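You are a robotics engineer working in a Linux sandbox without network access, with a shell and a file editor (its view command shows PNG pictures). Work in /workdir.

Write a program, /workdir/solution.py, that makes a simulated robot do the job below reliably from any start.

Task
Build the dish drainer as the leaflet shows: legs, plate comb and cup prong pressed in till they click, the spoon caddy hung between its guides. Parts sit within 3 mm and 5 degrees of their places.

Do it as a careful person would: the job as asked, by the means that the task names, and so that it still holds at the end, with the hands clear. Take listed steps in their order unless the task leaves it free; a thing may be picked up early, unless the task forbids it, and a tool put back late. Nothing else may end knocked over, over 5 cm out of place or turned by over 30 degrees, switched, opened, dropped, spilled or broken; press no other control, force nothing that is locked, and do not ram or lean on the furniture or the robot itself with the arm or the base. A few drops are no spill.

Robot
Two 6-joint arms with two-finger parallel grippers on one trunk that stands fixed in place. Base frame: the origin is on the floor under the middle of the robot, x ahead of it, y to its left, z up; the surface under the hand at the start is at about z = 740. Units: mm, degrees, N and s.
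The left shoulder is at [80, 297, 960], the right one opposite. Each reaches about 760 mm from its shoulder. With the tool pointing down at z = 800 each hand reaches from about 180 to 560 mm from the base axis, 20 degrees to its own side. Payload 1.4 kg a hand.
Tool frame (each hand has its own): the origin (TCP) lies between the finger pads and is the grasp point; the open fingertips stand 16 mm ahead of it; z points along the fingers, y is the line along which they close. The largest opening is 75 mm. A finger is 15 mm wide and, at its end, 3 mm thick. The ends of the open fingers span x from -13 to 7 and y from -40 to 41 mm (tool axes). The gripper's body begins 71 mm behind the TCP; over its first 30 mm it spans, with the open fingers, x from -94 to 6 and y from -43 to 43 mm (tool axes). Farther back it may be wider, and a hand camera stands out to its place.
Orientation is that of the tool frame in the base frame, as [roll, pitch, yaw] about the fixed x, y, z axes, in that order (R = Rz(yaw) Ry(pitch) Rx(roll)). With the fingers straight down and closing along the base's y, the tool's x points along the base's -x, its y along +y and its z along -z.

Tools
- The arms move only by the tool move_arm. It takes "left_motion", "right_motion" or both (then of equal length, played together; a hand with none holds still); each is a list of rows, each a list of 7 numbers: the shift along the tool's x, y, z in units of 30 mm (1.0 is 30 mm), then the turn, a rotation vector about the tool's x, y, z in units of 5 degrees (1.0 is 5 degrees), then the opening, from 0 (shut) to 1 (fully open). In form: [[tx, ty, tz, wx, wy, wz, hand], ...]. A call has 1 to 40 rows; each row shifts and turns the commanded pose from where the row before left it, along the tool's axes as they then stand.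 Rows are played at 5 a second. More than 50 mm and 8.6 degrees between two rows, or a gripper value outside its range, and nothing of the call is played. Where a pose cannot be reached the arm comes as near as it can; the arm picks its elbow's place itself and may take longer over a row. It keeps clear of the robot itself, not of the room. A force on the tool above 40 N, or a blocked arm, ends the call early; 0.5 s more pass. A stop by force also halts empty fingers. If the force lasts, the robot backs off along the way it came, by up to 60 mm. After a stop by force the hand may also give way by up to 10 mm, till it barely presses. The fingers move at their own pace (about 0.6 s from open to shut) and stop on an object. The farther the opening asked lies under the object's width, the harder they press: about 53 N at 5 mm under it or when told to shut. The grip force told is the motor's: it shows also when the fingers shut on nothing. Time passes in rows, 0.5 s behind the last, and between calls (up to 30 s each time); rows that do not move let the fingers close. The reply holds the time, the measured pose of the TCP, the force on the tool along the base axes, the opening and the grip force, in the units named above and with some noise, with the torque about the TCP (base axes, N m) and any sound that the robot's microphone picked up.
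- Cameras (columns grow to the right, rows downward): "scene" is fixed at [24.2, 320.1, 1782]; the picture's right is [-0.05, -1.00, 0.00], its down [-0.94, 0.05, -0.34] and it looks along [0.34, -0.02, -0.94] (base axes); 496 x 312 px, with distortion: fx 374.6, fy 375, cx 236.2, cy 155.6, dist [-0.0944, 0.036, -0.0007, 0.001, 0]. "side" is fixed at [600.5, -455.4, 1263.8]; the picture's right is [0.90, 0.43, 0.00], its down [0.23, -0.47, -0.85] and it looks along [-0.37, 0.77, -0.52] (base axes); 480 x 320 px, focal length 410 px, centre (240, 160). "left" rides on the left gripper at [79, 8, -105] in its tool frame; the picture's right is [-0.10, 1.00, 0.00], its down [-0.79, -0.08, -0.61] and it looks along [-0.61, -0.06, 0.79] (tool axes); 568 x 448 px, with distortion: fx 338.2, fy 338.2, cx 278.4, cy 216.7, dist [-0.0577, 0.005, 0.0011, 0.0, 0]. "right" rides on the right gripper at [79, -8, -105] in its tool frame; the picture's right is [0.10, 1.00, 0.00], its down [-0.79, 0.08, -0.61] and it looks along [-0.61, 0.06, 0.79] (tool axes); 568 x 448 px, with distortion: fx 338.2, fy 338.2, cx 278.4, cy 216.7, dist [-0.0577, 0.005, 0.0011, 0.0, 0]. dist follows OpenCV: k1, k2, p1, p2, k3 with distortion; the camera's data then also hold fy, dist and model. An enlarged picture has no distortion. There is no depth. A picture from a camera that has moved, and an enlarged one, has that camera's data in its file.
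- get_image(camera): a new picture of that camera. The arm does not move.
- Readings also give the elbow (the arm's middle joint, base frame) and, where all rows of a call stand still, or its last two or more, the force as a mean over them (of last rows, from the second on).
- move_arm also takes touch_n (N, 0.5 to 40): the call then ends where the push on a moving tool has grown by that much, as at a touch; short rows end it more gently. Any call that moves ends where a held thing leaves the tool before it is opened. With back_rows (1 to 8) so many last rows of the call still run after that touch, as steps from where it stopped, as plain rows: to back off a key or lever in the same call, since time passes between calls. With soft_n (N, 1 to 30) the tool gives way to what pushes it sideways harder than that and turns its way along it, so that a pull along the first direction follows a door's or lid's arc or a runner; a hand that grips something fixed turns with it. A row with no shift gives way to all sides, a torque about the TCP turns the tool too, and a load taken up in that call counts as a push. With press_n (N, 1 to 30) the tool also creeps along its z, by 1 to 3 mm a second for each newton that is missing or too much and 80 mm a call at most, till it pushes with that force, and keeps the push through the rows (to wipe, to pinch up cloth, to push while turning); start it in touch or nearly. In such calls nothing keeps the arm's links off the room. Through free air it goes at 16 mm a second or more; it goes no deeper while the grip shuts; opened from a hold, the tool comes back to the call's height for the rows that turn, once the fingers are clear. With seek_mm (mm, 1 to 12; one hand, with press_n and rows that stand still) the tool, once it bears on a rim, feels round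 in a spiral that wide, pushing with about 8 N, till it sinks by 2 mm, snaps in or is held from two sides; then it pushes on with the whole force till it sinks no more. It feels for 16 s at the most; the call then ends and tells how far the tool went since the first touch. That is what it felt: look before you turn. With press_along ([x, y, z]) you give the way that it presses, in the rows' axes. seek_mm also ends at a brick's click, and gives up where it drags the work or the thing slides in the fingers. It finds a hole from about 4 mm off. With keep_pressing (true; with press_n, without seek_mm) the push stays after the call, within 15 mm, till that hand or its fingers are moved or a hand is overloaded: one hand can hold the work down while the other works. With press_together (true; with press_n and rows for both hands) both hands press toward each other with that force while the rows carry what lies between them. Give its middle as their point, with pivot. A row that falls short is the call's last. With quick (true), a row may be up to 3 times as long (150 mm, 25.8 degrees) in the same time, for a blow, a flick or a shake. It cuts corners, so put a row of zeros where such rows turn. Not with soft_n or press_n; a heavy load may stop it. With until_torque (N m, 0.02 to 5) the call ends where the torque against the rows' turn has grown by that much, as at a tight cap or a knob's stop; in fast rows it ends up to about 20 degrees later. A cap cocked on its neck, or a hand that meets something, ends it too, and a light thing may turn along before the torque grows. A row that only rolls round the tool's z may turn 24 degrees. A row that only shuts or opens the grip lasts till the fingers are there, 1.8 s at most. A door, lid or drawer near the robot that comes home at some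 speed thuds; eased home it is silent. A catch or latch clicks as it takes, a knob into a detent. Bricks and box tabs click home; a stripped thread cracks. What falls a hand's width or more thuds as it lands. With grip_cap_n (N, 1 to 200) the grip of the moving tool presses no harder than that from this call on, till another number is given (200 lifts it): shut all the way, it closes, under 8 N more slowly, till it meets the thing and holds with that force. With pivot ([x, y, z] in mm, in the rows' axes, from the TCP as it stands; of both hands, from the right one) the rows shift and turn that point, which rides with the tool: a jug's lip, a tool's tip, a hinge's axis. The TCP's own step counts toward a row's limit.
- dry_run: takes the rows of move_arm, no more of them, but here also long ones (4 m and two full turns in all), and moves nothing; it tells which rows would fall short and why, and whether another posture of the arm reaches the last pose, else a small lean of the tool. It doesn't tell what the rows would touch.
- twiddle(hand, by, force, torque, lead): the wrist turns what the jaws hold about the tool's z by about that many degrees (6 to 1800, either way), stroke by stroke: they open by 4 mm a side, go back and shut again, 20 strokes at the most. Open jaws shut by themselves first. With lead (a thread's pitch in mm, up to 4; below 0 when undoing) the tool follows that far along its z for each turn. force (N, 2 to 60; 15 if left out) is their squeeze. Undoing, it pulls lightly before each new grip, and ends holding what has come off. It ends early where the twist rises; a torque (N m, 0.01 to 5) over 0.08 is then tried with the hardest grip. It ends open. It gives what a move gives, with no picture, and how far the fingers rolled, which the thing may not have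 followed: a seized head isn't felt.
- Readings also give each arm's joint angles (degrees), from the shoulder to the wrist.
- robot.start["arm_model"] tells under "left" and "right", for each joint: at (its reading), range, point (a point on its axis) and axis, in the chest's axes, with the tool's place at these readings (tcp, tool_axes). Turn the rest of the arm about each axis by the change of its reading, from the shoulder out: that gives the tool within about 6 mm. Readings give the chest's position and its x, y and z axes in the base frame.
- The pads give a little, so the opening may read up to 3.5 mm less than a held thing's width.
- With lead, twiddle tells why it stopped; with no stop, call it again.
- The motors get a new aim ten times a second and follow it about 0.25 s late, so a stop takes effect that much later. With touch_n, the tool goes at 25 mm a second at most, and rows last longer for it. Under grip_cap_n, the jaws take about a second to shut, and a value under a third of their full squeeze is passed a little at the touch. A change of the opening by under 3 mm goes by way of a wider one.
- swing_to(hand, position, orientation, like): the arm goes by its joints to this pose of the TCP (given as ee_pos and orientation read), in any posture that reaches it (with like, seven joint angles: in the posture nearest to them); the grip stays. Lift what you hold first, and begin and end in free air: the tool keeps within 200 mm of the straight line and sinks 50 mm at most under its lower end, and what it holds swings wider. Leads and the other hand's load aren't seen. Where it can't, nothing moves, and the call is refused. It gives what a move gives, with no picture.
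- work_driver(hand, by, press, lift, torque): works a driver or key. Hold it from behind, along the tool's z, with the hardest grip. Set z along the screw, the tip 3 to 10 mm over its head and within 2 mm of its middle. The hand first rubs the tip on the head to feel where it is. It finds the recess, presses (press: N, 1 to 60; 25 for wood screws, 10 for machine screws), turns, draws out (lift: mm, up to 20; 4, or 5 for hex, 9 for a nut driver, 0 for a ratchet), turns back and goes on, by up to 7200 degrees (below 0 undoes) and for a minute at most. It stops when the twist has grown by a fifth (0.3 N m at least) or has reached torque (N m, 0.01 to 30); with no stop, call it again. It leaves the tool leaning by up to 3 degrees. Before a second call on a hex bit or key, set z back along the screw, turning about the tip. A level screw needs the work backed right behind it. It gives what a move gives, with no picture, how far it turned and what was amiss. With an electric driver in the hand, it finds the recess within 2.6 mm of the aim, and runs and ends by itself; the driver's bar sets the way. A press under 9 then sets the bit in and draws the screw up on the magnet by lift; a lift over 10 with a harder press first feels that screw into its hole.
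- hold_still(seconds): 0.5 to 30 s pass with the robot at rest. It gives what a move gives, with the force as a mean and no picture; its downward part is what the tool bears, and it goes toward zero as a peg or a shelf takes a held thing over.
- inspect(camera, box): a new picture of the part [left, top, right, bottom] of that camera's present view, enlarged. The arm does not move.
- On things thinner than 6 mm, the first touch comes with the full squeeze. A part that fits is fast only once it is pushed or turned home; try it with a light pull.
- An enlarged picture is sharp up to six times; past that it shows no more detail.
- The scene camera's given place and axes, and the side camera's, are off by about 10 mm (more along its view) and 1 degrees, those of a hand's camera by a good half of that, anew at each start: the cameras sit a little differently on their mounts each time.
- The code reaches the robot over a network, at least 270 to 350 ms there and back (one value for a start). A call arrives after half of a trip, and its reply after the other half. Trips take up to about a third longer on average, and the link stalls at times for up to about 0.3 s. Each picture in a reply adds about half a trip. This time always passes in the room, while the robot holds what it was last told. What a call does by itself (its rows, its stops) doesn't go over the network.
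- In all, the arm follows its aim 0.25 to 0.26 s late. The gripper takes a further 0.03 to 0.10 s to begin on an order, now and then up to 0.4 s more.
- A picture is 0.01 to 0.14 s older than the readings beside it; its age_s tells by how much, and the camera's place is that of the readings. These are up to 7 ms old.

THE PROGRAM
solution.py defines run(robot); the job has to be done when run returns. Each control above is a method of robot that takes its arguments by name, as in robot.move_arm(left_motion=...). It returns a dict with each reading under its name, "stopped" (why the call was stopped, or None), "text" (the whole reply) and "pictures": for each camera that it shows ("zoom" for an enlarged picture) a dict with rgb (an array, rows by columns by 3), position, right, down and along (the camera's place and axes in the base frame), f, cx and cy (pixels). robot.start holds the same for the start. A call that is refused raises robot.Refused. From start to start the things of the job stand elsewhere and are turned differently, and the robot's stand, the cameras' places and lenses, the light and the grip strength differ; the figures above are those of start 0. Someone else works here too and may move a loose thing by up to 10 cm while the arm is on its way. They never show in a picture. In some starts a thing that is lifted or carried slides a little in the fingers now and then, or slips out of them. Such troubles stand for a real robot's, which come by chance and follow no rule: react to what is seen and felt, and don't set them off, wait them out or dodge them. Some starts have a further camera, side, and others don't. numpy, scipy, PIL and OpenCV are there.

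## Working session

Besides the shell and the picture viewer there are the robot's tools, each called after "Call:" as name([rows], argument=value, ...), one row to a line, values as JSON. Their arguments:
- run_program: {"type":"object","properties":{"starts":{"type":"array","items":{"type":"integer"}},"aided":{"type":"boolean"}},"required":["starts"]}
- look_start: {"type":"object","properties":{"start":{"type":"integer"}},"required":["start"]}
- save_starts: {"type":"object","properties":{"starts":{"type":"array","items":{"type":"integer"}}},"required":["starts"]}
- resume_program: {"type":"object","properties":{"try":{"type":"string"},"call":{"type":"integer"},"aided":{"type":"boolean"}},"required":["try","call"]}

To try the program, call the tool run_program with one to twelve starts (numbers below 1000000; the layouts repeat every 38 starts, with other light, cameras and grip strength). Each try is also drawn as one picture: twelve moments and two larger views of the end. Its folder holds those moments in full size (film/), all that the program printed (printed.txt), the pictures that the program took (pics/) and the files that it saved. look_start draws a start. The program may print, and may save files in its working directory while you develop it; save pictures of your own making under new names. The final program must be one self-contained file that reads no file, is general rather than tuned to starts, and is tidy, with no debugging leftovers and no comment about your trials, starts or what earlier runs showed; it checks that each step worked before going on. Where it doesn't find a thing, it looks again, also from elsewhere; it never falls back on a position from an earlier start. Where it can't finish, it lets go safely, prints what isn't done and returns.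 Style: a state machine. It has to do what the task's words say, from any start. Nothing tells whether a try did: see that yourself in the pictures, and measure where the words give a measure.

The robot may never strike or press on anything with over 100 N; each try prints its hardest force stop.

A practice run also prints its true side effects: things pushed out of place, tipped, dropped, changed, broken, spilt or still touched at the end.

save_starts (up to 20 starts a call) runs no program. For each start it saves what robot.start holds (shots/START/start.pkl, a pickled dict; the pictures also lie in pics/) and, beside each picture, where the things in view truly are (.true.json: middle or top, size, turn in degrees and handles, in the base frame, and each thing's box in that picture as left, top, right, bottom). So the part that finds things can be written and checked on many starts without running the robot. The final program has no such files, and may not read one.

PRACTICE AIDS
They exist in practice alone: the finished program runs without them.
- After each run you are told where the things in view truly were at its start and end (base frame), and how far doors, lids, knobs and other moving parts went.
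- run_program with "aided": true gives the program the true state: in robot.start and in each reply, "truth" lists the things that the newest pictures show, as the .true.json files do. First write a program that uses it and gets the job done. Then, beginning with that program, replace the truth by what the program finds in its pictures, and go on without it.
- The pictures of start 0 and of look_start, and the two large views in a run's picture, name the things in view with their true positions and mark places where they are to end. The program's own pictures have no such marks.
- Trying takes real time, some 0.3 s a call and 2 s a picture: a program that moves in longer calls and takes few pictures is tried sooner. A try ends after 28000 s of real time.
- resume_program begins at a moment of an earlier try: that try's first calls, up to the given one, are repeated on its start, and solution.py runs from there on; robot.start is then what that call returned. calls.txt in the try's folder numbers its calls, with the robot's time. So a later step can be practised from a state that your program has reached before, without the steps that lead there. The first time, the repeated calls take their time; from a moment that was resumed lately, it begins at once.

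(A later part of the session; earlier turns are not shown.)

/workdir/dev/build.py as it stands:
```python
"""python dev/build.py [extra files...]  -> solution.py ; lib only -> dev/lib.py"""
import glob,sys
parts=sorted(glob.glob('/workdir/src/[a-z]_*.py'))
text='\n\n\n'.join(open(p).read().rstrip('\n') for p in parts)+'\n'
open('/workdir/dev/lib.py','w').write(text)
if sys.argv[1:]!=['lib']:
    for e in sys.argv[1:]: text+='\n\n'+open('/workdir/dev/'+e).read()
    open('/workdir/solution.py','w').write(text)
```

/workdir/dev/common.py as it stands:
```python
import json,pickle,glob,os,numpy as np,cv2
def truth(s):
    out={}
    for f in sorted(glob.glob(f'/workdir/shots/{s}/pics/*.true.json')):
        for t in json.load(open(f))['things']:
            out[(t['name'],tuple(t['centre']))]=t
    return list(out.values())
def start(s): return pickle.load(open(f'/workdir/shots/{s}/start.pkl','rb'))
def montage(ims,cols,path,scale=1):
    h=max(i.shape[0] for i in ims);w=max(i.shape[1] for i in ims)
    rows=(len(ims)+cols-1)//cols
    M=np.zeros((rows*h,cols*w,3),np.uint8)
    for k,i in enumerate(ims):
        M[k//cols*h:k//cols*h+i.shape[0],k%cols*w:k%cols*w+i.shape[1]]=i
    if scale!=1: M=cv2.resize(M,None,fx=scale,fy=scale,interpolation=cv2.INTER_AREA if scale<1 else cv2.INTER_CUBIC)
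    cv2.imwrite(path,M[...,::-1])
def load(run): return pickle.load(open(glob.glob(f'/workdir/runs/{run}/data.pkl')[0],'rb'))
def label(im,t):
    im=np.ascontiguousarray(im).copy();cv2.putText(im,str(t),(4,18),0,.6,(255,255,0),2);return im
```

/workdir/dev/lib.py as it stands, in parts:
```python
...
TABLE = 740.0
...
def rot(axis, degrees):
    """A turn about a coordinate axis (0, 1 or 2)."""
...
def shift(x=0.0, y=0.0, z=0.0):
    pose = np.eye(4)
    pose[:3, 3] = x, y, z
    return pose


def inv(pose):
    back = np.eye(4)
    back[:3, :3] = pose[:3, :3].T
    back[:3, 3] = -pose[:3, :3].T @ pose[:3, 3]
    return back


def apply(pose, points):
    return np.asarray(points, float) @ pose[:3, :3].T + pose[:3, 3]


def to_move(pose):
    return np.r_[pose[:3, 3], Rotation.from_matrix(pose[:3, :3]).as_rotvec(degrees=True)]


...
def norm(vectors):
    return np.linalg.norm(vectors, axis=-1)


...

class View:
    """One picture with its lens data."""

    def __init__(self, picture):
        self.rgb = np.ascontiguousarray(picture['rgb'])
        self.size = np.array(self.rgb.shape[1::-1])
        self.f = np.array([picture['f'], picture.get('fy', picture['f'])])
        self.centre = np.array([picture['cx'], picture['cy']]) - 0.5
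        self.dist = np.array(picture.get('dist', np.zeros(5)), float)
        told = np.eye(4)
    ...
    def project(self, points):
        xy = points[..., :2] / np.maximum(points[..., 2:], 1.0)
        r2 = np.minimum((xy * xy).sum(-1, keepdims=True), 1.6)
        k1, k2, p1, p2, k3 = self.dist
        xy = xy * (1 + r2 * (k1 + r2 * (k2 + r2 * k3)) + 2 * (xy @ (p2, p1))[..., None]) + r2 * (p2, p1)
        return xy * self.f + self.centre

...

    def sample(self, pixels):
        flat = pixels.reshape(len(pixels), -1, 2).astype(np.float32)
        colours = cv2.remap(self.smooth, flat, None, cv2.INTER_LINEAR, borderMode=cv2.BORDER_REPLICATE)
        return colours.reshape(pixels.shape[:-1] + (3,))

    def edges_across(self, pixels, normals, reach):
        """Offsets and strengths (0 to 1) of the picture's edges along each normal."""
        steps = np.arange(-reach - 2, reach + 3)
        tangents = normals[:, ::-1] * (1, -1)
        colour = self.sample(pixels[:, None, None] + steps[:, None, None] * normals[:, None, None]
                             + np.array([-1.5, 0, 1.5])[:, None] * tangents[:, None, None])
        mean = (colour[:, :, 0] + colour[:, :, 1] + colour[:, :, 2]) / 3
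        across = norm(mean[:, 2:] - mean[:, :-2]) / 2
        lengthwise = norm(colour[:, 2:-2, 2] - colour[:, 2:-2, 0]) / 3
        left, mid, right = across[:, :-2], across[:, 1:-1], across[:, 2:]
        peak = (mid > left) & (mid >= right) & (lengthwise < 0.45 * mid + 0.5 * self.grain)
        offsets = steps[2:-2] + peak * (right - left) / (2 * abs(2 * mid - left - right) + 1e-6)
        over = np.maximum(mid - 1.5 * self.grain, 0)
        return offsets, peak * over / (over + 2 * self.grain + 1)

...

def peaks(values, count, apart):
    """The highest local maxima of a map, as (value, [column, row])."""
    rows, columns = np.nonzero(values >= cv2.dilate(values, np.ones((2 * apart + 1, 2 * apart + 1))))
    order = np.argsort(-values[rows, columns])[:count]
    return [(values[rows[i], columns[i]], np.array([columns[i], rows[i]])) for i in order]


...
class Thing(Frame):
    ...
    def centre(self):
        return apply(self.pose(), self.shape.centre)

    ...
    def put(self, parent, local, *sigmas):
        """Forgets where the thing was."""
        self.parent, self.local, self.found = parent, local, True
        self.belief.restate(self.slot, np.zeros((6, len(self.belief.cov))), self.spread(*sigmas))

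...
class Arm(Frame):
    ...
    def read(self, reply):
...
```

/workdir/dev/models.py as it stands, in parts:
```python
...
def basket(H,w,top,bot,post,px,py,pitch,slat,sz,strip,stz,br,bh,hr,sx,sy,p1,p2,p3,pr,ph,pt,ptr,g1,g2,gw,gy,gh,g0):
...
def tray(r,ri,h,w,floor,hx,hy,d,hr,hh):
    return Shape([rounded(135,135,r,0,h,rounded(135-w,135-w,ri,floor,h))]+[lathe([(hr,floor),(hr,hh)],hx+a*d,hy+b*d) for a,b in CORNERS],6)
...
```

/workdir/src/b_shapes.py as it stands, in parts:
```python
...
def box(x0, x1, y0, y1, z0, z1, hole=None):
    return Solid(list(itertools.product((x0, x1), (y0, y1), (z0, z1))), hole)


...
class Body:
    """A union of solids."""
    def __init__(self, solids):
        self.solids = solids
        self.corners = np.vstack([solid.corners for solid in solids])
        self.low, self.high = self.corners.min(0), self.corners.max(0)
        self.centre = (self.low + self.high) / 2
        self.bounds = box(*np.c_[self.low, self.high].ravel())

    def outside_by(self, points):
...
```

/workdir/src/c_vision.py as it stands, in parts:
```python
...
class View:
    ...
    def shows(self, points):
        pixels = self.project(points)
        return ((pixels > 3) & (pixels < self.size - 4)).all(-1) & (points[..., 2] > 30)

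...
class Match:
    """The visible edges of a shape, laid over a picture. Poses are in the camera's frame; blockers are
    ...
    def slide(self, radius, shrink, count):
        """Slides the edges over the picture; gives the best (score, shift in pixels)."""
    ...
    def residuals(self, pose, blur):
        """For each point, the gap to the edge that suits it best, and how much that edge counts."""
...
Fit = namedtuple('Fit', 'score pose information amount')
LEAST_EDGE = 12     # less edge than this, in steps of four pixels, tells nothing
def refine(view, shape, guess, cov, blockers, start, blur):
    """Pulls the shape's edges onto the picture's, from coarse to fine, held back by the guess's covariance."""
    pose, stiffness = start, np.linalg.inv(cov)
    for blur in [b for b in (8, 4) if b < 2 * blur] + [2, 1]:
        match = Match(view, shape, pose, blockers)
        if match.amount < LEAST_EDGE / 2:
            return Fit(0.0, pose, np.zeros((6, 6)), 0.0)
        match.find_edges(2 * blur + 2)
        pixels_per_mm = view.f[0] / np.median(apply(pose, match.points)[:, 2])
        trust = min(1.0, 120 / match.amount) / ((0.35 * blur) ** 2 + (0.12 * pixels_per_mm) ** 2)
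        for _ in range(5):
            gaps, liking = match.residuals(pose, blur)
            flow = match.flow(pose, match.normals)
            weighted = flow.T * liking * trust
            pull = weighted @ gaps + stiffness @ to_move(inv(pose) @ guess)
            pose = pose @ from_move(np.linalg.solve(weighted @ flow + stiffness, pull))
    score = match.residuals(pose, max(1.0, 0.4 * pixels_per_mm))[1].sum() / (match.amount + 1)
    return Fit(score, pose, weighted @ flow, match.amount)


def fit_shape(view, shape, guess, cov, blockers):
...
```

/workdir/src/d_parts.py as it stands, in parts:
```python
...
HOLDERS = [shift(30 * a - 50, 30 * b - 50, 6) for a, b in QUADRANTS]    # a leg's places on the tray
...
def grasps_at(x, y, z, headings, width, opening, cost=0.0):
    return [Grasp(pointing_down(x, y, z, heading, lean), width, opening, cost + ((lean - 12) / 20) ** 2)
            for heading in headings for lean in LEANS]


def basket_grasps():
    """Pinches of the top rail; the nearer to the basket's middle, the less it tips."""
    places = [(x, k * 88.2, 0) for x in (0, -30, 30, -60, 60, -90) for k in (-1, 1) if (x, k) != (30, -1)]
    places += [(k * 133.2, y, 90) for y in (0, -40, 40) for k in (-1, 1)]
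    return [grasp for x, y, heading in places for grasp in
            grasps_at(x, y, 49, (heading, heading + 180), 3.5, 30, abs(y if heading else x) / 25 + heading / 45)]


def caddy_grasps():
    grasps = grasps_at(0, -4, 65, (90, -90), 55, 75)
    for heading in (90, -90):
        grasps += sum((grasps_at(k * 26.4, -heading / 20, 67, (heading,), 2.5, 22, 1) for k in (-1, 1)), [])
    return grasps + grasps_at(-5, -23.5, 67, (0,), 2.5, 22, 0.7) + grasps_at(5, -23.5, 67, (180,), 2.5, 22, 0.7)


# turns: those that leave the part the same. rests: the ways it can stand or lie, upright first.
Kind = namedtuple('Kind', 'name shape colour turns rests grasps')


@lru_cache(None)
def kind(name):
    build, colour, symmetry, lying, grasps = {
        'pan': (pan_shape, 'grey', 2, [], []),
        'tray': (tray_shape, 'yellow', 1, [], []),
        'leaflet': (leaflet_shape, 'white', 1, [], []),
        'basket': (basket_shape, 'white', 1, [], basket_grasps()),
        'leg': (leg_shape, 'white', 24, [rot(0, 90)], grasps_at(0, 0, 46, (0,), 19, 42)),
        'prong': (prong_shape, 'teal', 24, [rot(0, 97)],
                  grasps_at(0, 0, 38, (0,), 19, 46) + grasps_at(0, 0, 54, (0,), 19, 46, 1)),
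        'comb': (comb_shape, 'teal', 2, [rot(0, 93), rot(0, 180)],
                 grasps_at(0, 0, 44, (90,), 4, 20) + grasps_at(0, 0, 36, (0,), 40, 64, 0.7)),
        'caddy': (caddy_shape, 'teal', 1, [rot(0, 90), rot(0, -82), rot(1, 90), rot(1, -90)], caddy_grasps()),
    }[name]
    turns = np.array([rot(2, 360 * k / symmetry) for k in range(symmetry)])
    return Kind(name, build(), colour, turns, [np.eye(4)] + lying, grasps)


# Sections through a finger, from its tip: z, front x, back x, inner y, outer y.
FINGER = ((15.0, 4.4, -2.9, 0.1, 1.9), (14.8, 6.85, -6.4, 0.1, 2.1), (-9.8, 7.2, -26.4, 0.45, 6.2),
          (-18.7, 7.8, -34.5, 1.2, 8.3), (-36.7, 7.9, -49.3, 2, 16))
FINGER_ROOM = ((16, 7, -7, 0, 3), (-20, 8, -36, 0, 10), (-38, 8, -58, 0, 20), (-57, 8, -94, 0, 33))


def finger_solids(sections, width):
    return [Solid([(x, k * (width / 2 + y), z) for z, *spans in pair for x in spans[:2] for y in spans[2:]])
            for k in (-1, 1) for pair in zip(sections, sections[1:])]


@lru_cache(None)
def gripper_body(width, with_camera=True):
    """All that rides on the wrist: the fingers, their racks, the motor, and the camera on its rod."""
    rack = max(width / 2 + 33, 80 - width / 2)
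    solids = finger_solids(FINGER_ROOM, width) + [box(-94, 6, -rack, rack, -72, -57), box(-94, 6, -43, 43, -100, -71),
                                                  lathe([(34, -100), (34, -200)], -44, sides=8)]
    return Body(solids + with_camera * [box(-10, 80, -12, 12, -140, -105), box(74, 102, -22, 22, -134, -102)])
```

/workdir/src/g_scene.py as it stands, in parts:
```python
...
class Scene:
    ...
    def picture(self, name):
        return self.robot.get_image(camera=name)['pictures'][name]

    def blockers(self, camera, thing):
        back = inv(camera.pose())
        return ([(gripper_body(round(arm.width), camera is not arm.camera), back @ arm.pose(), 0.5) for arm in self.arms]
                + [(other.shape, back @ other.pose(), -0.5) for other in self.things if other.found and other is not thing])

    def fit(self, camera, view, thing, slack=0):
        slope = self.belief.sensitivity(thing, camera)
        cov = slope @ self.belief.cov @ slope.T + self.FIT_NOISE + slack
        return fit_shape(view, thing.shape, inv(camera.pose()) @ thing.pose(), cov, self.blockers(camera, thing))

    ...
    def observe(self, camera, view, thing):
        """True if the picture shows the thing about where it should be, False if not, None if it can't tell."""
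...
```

View /tmp/m.jpg

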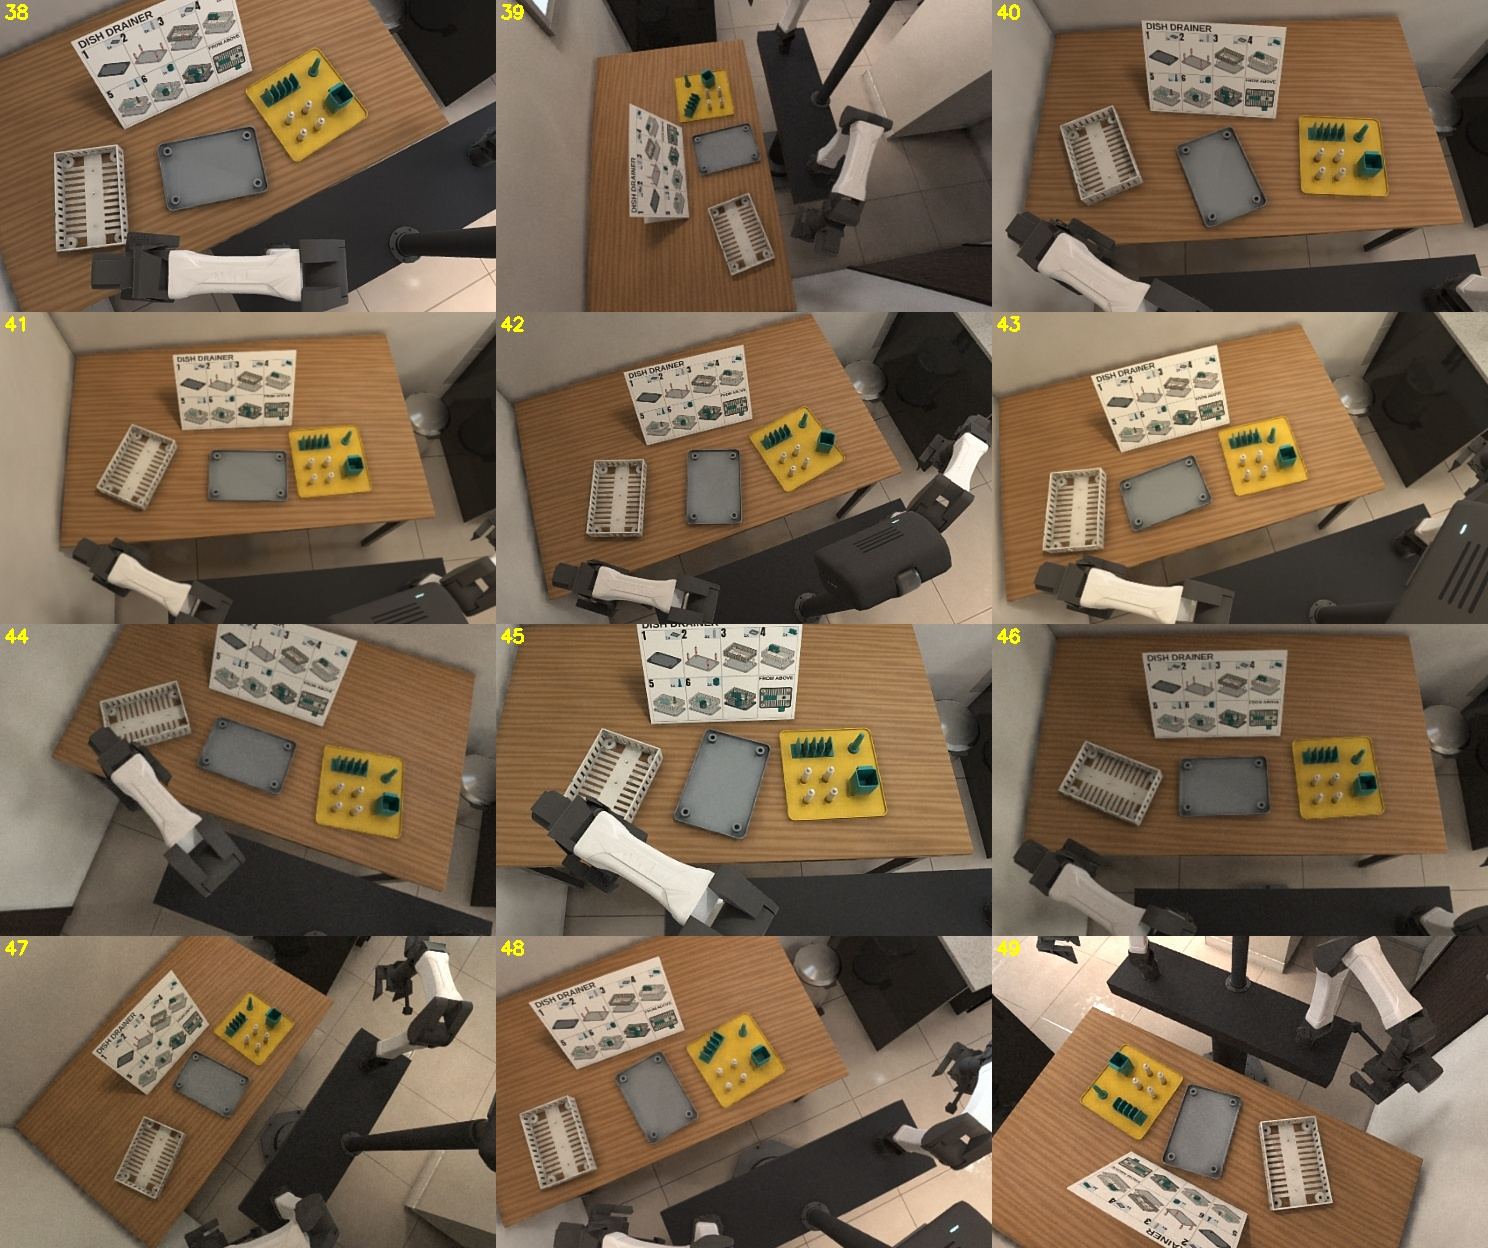

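```bash
cd /workdir; python - <<'EOF'
import re
def sub(path,a,b,cnt=1):
    s=open(path).read(); assert a in s,(path,a); open(path,'w').write(s.replace(a,b,cnt))
sub('src/c_vision.py','''class View:
''','''COLOURS = {'teal': (-0.95, -0.12, 0.62), 'yellow': (0.22, -1.3, 0.62),      # ln(R/G), ln(B/G), how far they may differ
           'grey': (0.0, -0.02, 0.27), 'white': (0.04, -0.06, 0.27)}


class View:
''')
sub('src/c_vision.py','''    def sample(self, pixels):
        flat = pixels.reshape(len(pixels), -1, 2).astype(np.float32)
        colours = cv2.remap(self.smooth, flat, None, cv2.INTER_LINEAR, borderMode=cv2.BORDER_REPLICATE)
        return colours.reshape(pixels.shape[:-1] + (3,))
''','''    def likeness(self, colour):
        """A map of how well the pixels have one of the COLOURS, from 0 to 1."""
        *middle, width = COLOURS[colour]
        log = np.log(self.smooth + 4)
        alike = np.exp(-(norm(log[..., ::2] - log[..., 1:2] - middle) / width) ** 4)
        if colour == 'white':
            alike *= np.minimum(self.smooth[..., 1] / np.percentile(self.smooth[..., 1], 99), 1)
        return alike.astype(np.float32)

    def silhouette(self, solids, pose):
        mask = np.zeros(self.rgb.shape[:2], np.uint8)
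        for solid in solids:
            points = apply(pose, solid.corners)
            if points[:, 2].min() > 5:
                cv2.fillConvexPoly(mask, cv2.convexHull(np.rint(self.project(points)).astype(np.int32)), 1)
        return mask
''')
sub('src/c_vision.py','''        colour = self.sample(pixels[:, None, None] + steps[:, None, None] * normals[:, None, None]
                             + np.array([-1.5, 0, 1.5])[:, None] * tangents[:, None, None])''','''        colour = sample(self.smooth, pixels[:, None, None] + steps[:, None, None] * normals[:, None, None]
                        + np.array([-1.5, 0, 1.5])[:, None] * tangents[:, None, None])''')
sub('src/c_vision.py','''def peaks(values''','''def sample(image, pixels):
    flat = pixels.reshape(len(pixels), -1, 2).astype(np.float32)
    values = cv2.remap(image, flat, None, cv2.INTER_LINEAR, borderMode=cv2.BORDER_REPLICATE)
    return values.reshape(pixels.shape[:-1] + image.shape[2:])


def peaks(values''')
EOF
cat > dev/sub.py <<'EOF'
def sub(path,a,b,cnt=1):
    path=path if path.startswith('/') else '/workdir/src/'+path
    s=open(path).read(); assert a in s,(path,a); assert cnt!=1 or s.count(a)==1,(path,a,s.count(a)); open(path,'w').write(s.replace(a,b))
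def between(path,a,b,new):
    path='/workdir/src/'+path;s=open(path).read();i=s.index(a);j=s.index(b,i) if b else len(s);open(path,'w').write(s[:i]+new+s[j:])
EOF
cd dev; python build.py lib; cat > t_show.py <<'EOF'
from common import *
from lib import *
ims=[]
for s in (41,46,49):
    d=pickle.load(open(f'/workdir/runs/014_start{s}/rec.pkl','rb'))
    v=View(next(r['pictures']['scene'] for n,k,r in d['log'] if n=='get_image'))
    ims+=[(np.dstack([v.likeness('yellow'),v.likeness('teal'),v.likeness('grey')])*255).astype(np.uint8),(np.dstack([v.likeness('white')]*3)*255).astype(np.uint8),d['log'][5][2]['pictures']['zoom']['rgb']]
montage(ims,3,'/tmp/m.jpg')
EOF
python t_show.py
```

```text
(no output)
```

View /tmp/m.jpg

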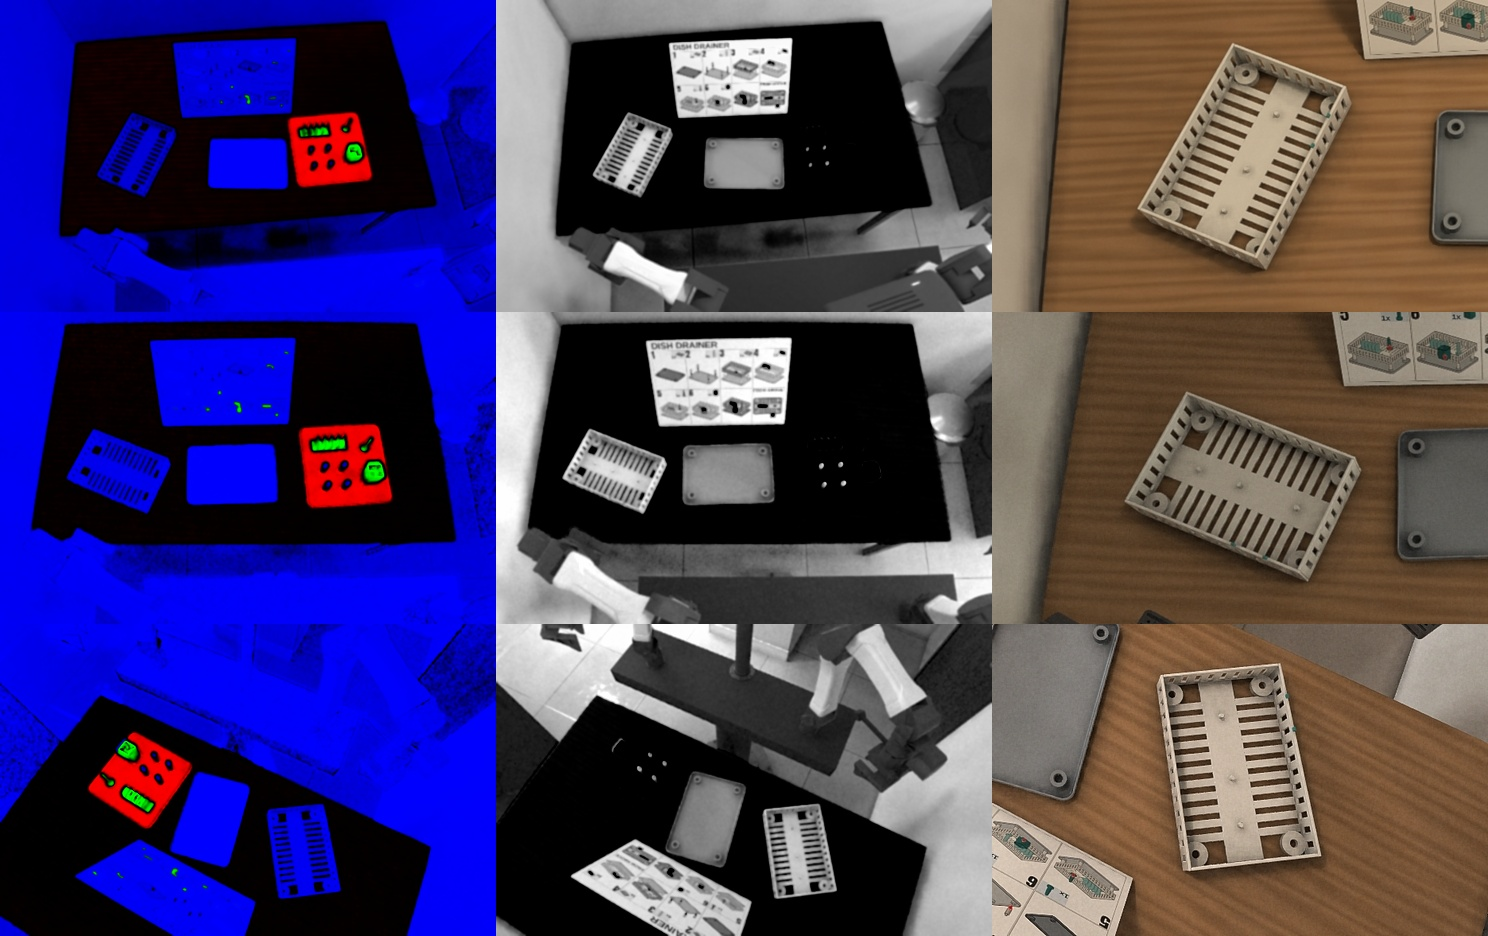

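```bash
cd /workdir/dev; python - <<'EOF'
from sub import *
between('c_vision.py','COLOURS =','class View','''# The middle and the half width of each colour in ln(R/G) and ln(B/G).
COLOURS = {'teal': ((-1.3, -0.2), (1.08, 1.0)), 'yellow': ((0.2, -1.8), (0.35, 1.1)),
           'grey': ((0.0, -0.02), (0.24, 0.3)), 'white': ((0.03, -0.06), (0.22, 0.33))}


''')
sub('c_vision.py','*middle, width = COLOURS','middle, width = COLOURS')
sub('c_vision.py','np.exp(-(norm(log[..., ::2] - log[..., 1:2] - middle) / width) ** 4)','np.exp(-norm((log[..., ::2] - log[..., 1:2] - middle) / width) ** 8)')
sub('c_vision.py','''    score = match.residuals(pose, max(1.0, 0.4 * pixels_per_mm))[1].sum() / (match.amount + 1)
    return Fit(score, pose, weighted @ flow, match.amount)''','''    score = match.residuals(pose, max(1.0, 0.4 * pixels_per_mm))[1].sum() / (match.amount + 1)
    gone = to_move(inv(guess) @ pose)
    surprise = max(np.sqrt(gone @ stiffness @ gone) - 3, 0)
    return Fit(score - 0.02 * surprise ** 2, pose, weighted @ flow, match.amount)''')
between('d_parts.py',"# turns: those",'# Sections through','''# turns: those that leave the part the same. rests: the ways it can stand or lie, upright first.
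Kind = namedtuple('Kind', 'name shape colour turns rests grasps')

# Where the edges hardly tell how a thing is turned: the number of such turns, and the marks that do tell.
MARKS = {'basket': (2, 'teal', [(36, -88, 61), (84, -88, 61)]),
         'tray': (4, 'white', [holder[:3, 3] + (0, 0, 50) for holder in HOLDERS])}


@lru_cache(None)
def kind(name):
    build, colour, symmetry, lying, grasps = {
        'pan': (pan_shape, 'grey', 2, [], []),
        'tray': (tray_shape, 'yellow', 1, [], []),
        'leaflet': (leaflet_shape, 'white', 1, [], []),
        'basket': (basket_shape, 'white', 1, [], basket_grasps()),
        'leg': (leg_shape, 'white', 24, [rot(0, 90)], grasps_at(0, 0, 46, (0,), 19, 42)),
        'prong': (prong_shape, 'teal', 24, [rot(0, 97)],
                  grasps_at(0, 0, 38, (0,), 19, 46) + grasps_at(0, 0, 54, (0,), 19, 46, 1)),
        'comb': (comb_shape, 'teal', 2, [rot(0, 93), rot(0, 180)],
                 grasps_at(0, 0, 44, (90,), 4, 20) + grasps_at(0, 0, 36, (0,), 40, 64, 0.7)),
        'caddy': (caddy_shape, 'teal', 1, [rot(0, 90), rot(0, -82), rot(1, 90), rot(1, -90)], caddy_grasps()),
    }[name]
    turns = np.array([rot(2, 360 * k / symmetry) for k in range(symmetry)])
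    return Kind(name, build(), colour, turns, [np.eye(4)] + lying, grasps)


def resting(shape, rest, x, y, floor, yaw):
    """The pose of a shape that rests on a floor with its centre over (x, y)."""
    turned = rot(2, yaw) @ rest
    return shift(*(x, y) - apply(turned, shape.centre)[:2], floor - apply(turned, shape.corners)[:, 2].min()) @ turned


def yaws_of(kind_, rest, step):
    """The turns about the vertical that make a difference to a part that rests this way."""
    return np.arange(0, 360 / (len(kind_.turns) if abs(rest[2, 2]) > 0.99 else 1), max(step, 15 * (len(kind_.turns) > 2)))


''')
sub('b_shapes.py','''        self.centre = (self.low + self.high) / 2
''','''        self.centre = (self.low + self.high) / 2
        self.radius = norm(self.corners - self.centre).max()
''')
between('g_scene.py','    def blockers','    def fit(','''    def view(self, camera, point=None, radius=0.0):
        """A new picture, enlarged round the point if one is given."""
        if point is not None:
            lens, seen = camera.lens, apply(inv(camera.pose()), point)
            half = max(radius * lens.f[0] * norm(seen) / max(seen[2], 1) ** 2, lens.size[1] / 12)
            if lens.shows(seen) and half < lens.size[1] / 2.4:
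                middle = np.clip(lens.project(seen), half, lens.size - half)
                corners = np.r_[middle - half, middle + half].astype(int).tolist()
                return View(self.robot.inspect(camera=camera.name, box=corners)['pictures']['zoom'])
        return View(self.picture(camera.name))

    def blockers(self, camera, thing):
        bodies = [(other.shape, other.pose(), -0.5) for other in self.things if other.found and other is not thing]
        for arm in self.arms:
            bodies.append((gripper_body(round(arm.width), camera is not arm.camera), arm.pose(), 0.5))
            if camera is not arm.camera:
                bodies += [(body, arm.links[link], 0) for link, body in LINK_BODIES.items()]
        return [(body, inv(camera.pose()) @ pose, margin) for body, pose, margin in bodies]

''')
open('/workdir/src/d_parts.py','a').write('''

LINK_BODIES = {1: Body([box(-40, 40, -45, 45, -40, 305)]), 2: Body([box(-40, 280, -40, 40, -20, 100)]),
               3: Body([box(-35, 110, -40, 40, -35, 100)])}
''')
EOF
cat > ../src/h_find.py <<'EOF'
# -------------------------------------------------------------------------------------------------------- finding

class Finder:
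    """Finds things whose place isn't known: patches of their colour are tried against their shape."""

    AREA = np.array([[150, -550], [1000, 900]])

    def __init__(self, scene):
        self.scene = scene

    def unexplained(self, camera, view, thing):
        """Where the picture has the thing's colour and no known thing accounts for that."""
        alike = view.likeness(thing.kind.colour)
        for other in self.scene.things:
            colours = {thing.kind.colour, other.kind.colour}
            if other.found and other is not thing and (len(colours) == 1 or colours == {'grey', 'white'} and thing.name != 'leg'):
                alike *= 1 - view.silhouette(other.shape.solids, inv(camera.pose()) @ other.pose())
        return alike

    def patches(self, camera, view, thing):
        """The likeliest places (x, y, floor): the thing's colour in a patch of its size, and not round about."""
        alike, step, found = self.unexplained(camera, view, thing), thing.shape.radius / 10, []
        grid = np.stack(np.meshgrid(*(np.arange(*ends, step) for ends in self.AREA.T), [0]), -1)[:, :, 0]
        floors = [(TABLE, True)]
        if thing.kind.colour == 'teal' and self.scene.basket.fitted:
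            floor = self.scene.basket.pose()[2, 3] + 5
            floors.append((floor, self.scene.basket.covers(grid)))
        for floor, allowed in floors:
            points = apply(inv(camera.pose()), grid + (0, 0, floor + 0.7 * thing.shape.centre[2]))
            ground = (sample(alike, view.project(points)) * view.shows(points)).astype(np.float32)
            blobs = (cv2.GaussianBlur(ground, (0, 0), 4) - cv2.GaussianBlur(ground, (0, 0), 9)) * allowed
            found += [(value, *grid[row, column, :2], floor) for value, (column, row) in peaks(blobs, 5, 5) if value > 0.02]
        return [place for _, *place in sorted(found, reverse=True)[:5]]

    def guesses(self, camera, view, thing, x, y, floor):
        """The ways of resting near a place in which the thing's edges suit the picture best."""
        scene, back, rated = self.scene, inv(camera.pose()), []
        blockers = scene.blockers(camera, thing)
        if thing is not scene.tray and scene.tray.covers((x, y, 0)):
            floor = max(floor, TABLE + 4)
        for rest in thing.kind.rests:
            for yaw in yaws_of(thing.kind, rest, 8 if thing.shape.radius > 100 else 15):
                pose = resting(thing.shape, rest, x, y, floor, yaw)
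                match = Match(view, thing.shape, back @ pose, blockers)
                if match.amount > LEAST_EDGE and yaw < 360 / MARKS.get(thing.name, (1,))[0]:
                    pixels = view.project(apply(back, apply(pose, thing.shape.centre) + np.eye(3, k=-1)))
                    slope = (pixels[1:] - pixels[0]).T
                    size = thing.shape.radius * norm(slope.T).max()
                    rated += [(value, shift(*np.linalg.solve(slope, way)) @ pose)
                              for value, way in match.slide(0.6 * size, int(np.clip(size / 40, 2, 5)), 1)]
        return [pose for _, pose in sorted(rated, key=lambda pair: -pair[0])[:5]]

    def agreement(self, view, alike, thing, pose):
        """How much more of the colour there is within the thing's outline than just outside."""
        inside = view.silhouette(thing.shape.solids, pose)
        near = cv2.dilate(inside, np.ones((3, 3)), iterations=2 + int(np.sqrt(inside.sum()) / 12)) - inside
        return (alike * inside).sum() / (inside.sum() + 1) - (alike * near).sum() / (near.sum() + 1)

    def by_marks(self, view, thing, pose):
        """The pose turned so that the thing's marks lie where the picture has them; None if that isn't clear."""
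        count, colour, marks = MARKS[thing.name]
        log = np.log(view.smooth + 4)
        tint = log[..., 1] - log[..., 0] if colour == 'teal' else view.likeness(colour)
        tint = cv2.dilate(tint, np.ones((5, 5)))
        poses = [pose @ rot(2, 360 * k / count) for k in range(count)]
        shown = [np.where(view.shows(points), sample(tint, view.project(points)), 0).mean()
                 for points in (apply(pose, marks) for pose in poses)]
        self.shown = shown
        return poses[np.argmax(shown)] if np.diff(np.sort(shown))[-1] > 0.08 else None

    def try_place(self, camera, view, thing, place):
        """The best pose near the place, in the camera's frame, and its worth."""
        scene, best = self.scene, (0.0, None)
        alike = self.unexplained(camera, view, thing)
        for guess in self.guesses(camera, view, thing, *place):
            thing.put(None, guess, *thing.freedom(guess, 5, 6))
            fit = scene.fit(camera, view, thing)
            if fit is not None:
                agreement = self.agreement(view, alike, thing, fit.pose)
                self.note(thing, fit, agreement, guess)
                if agreement > 0.15 and fit.score > scene.SEEN + 10 / (fit.amount + 10):
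                    best = max(best, (fit.score + agreement / 2, fit.pose), key=lambda pair: pair[0])
        thing.found = False
        return best

    def note(self, *args):
        pass

    def find(self, camera, overview, thing):
        """Looks for the thing in a whole picture, and closer at what may be it. True if it is found."""
        scene, tries = self.scene, []
        thing.found = False
        for x, y, floor in self.patches(camera, overview, thing):
            view = scene.view(camera, (x, y, floor + thing.shape.centre[2]), thing.shape.radius + 30)
            tries.append((*self.try_place(camera, view, thing, (x, y, floor)), view))
            if tries[-1][0] > 0.9:
                break
        _, pose, view = max(tries, key=lambda one: one[0], default=(0, None, None))
        if pose is not None and thing.name in MARKS:
            pose = self.by_marks(view, thing, pose)
        if pose is not None:
            pose = thing.settled(camera.pose() @ pose, camera.pose()[:3, 3])
            thing.put(None, pose, *thing.freedom(pose, 20, 3))
            thing.found = bool(scene.observe(camera, view, thing))
        return thing.found
EOF
```

```text
(no output)
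```

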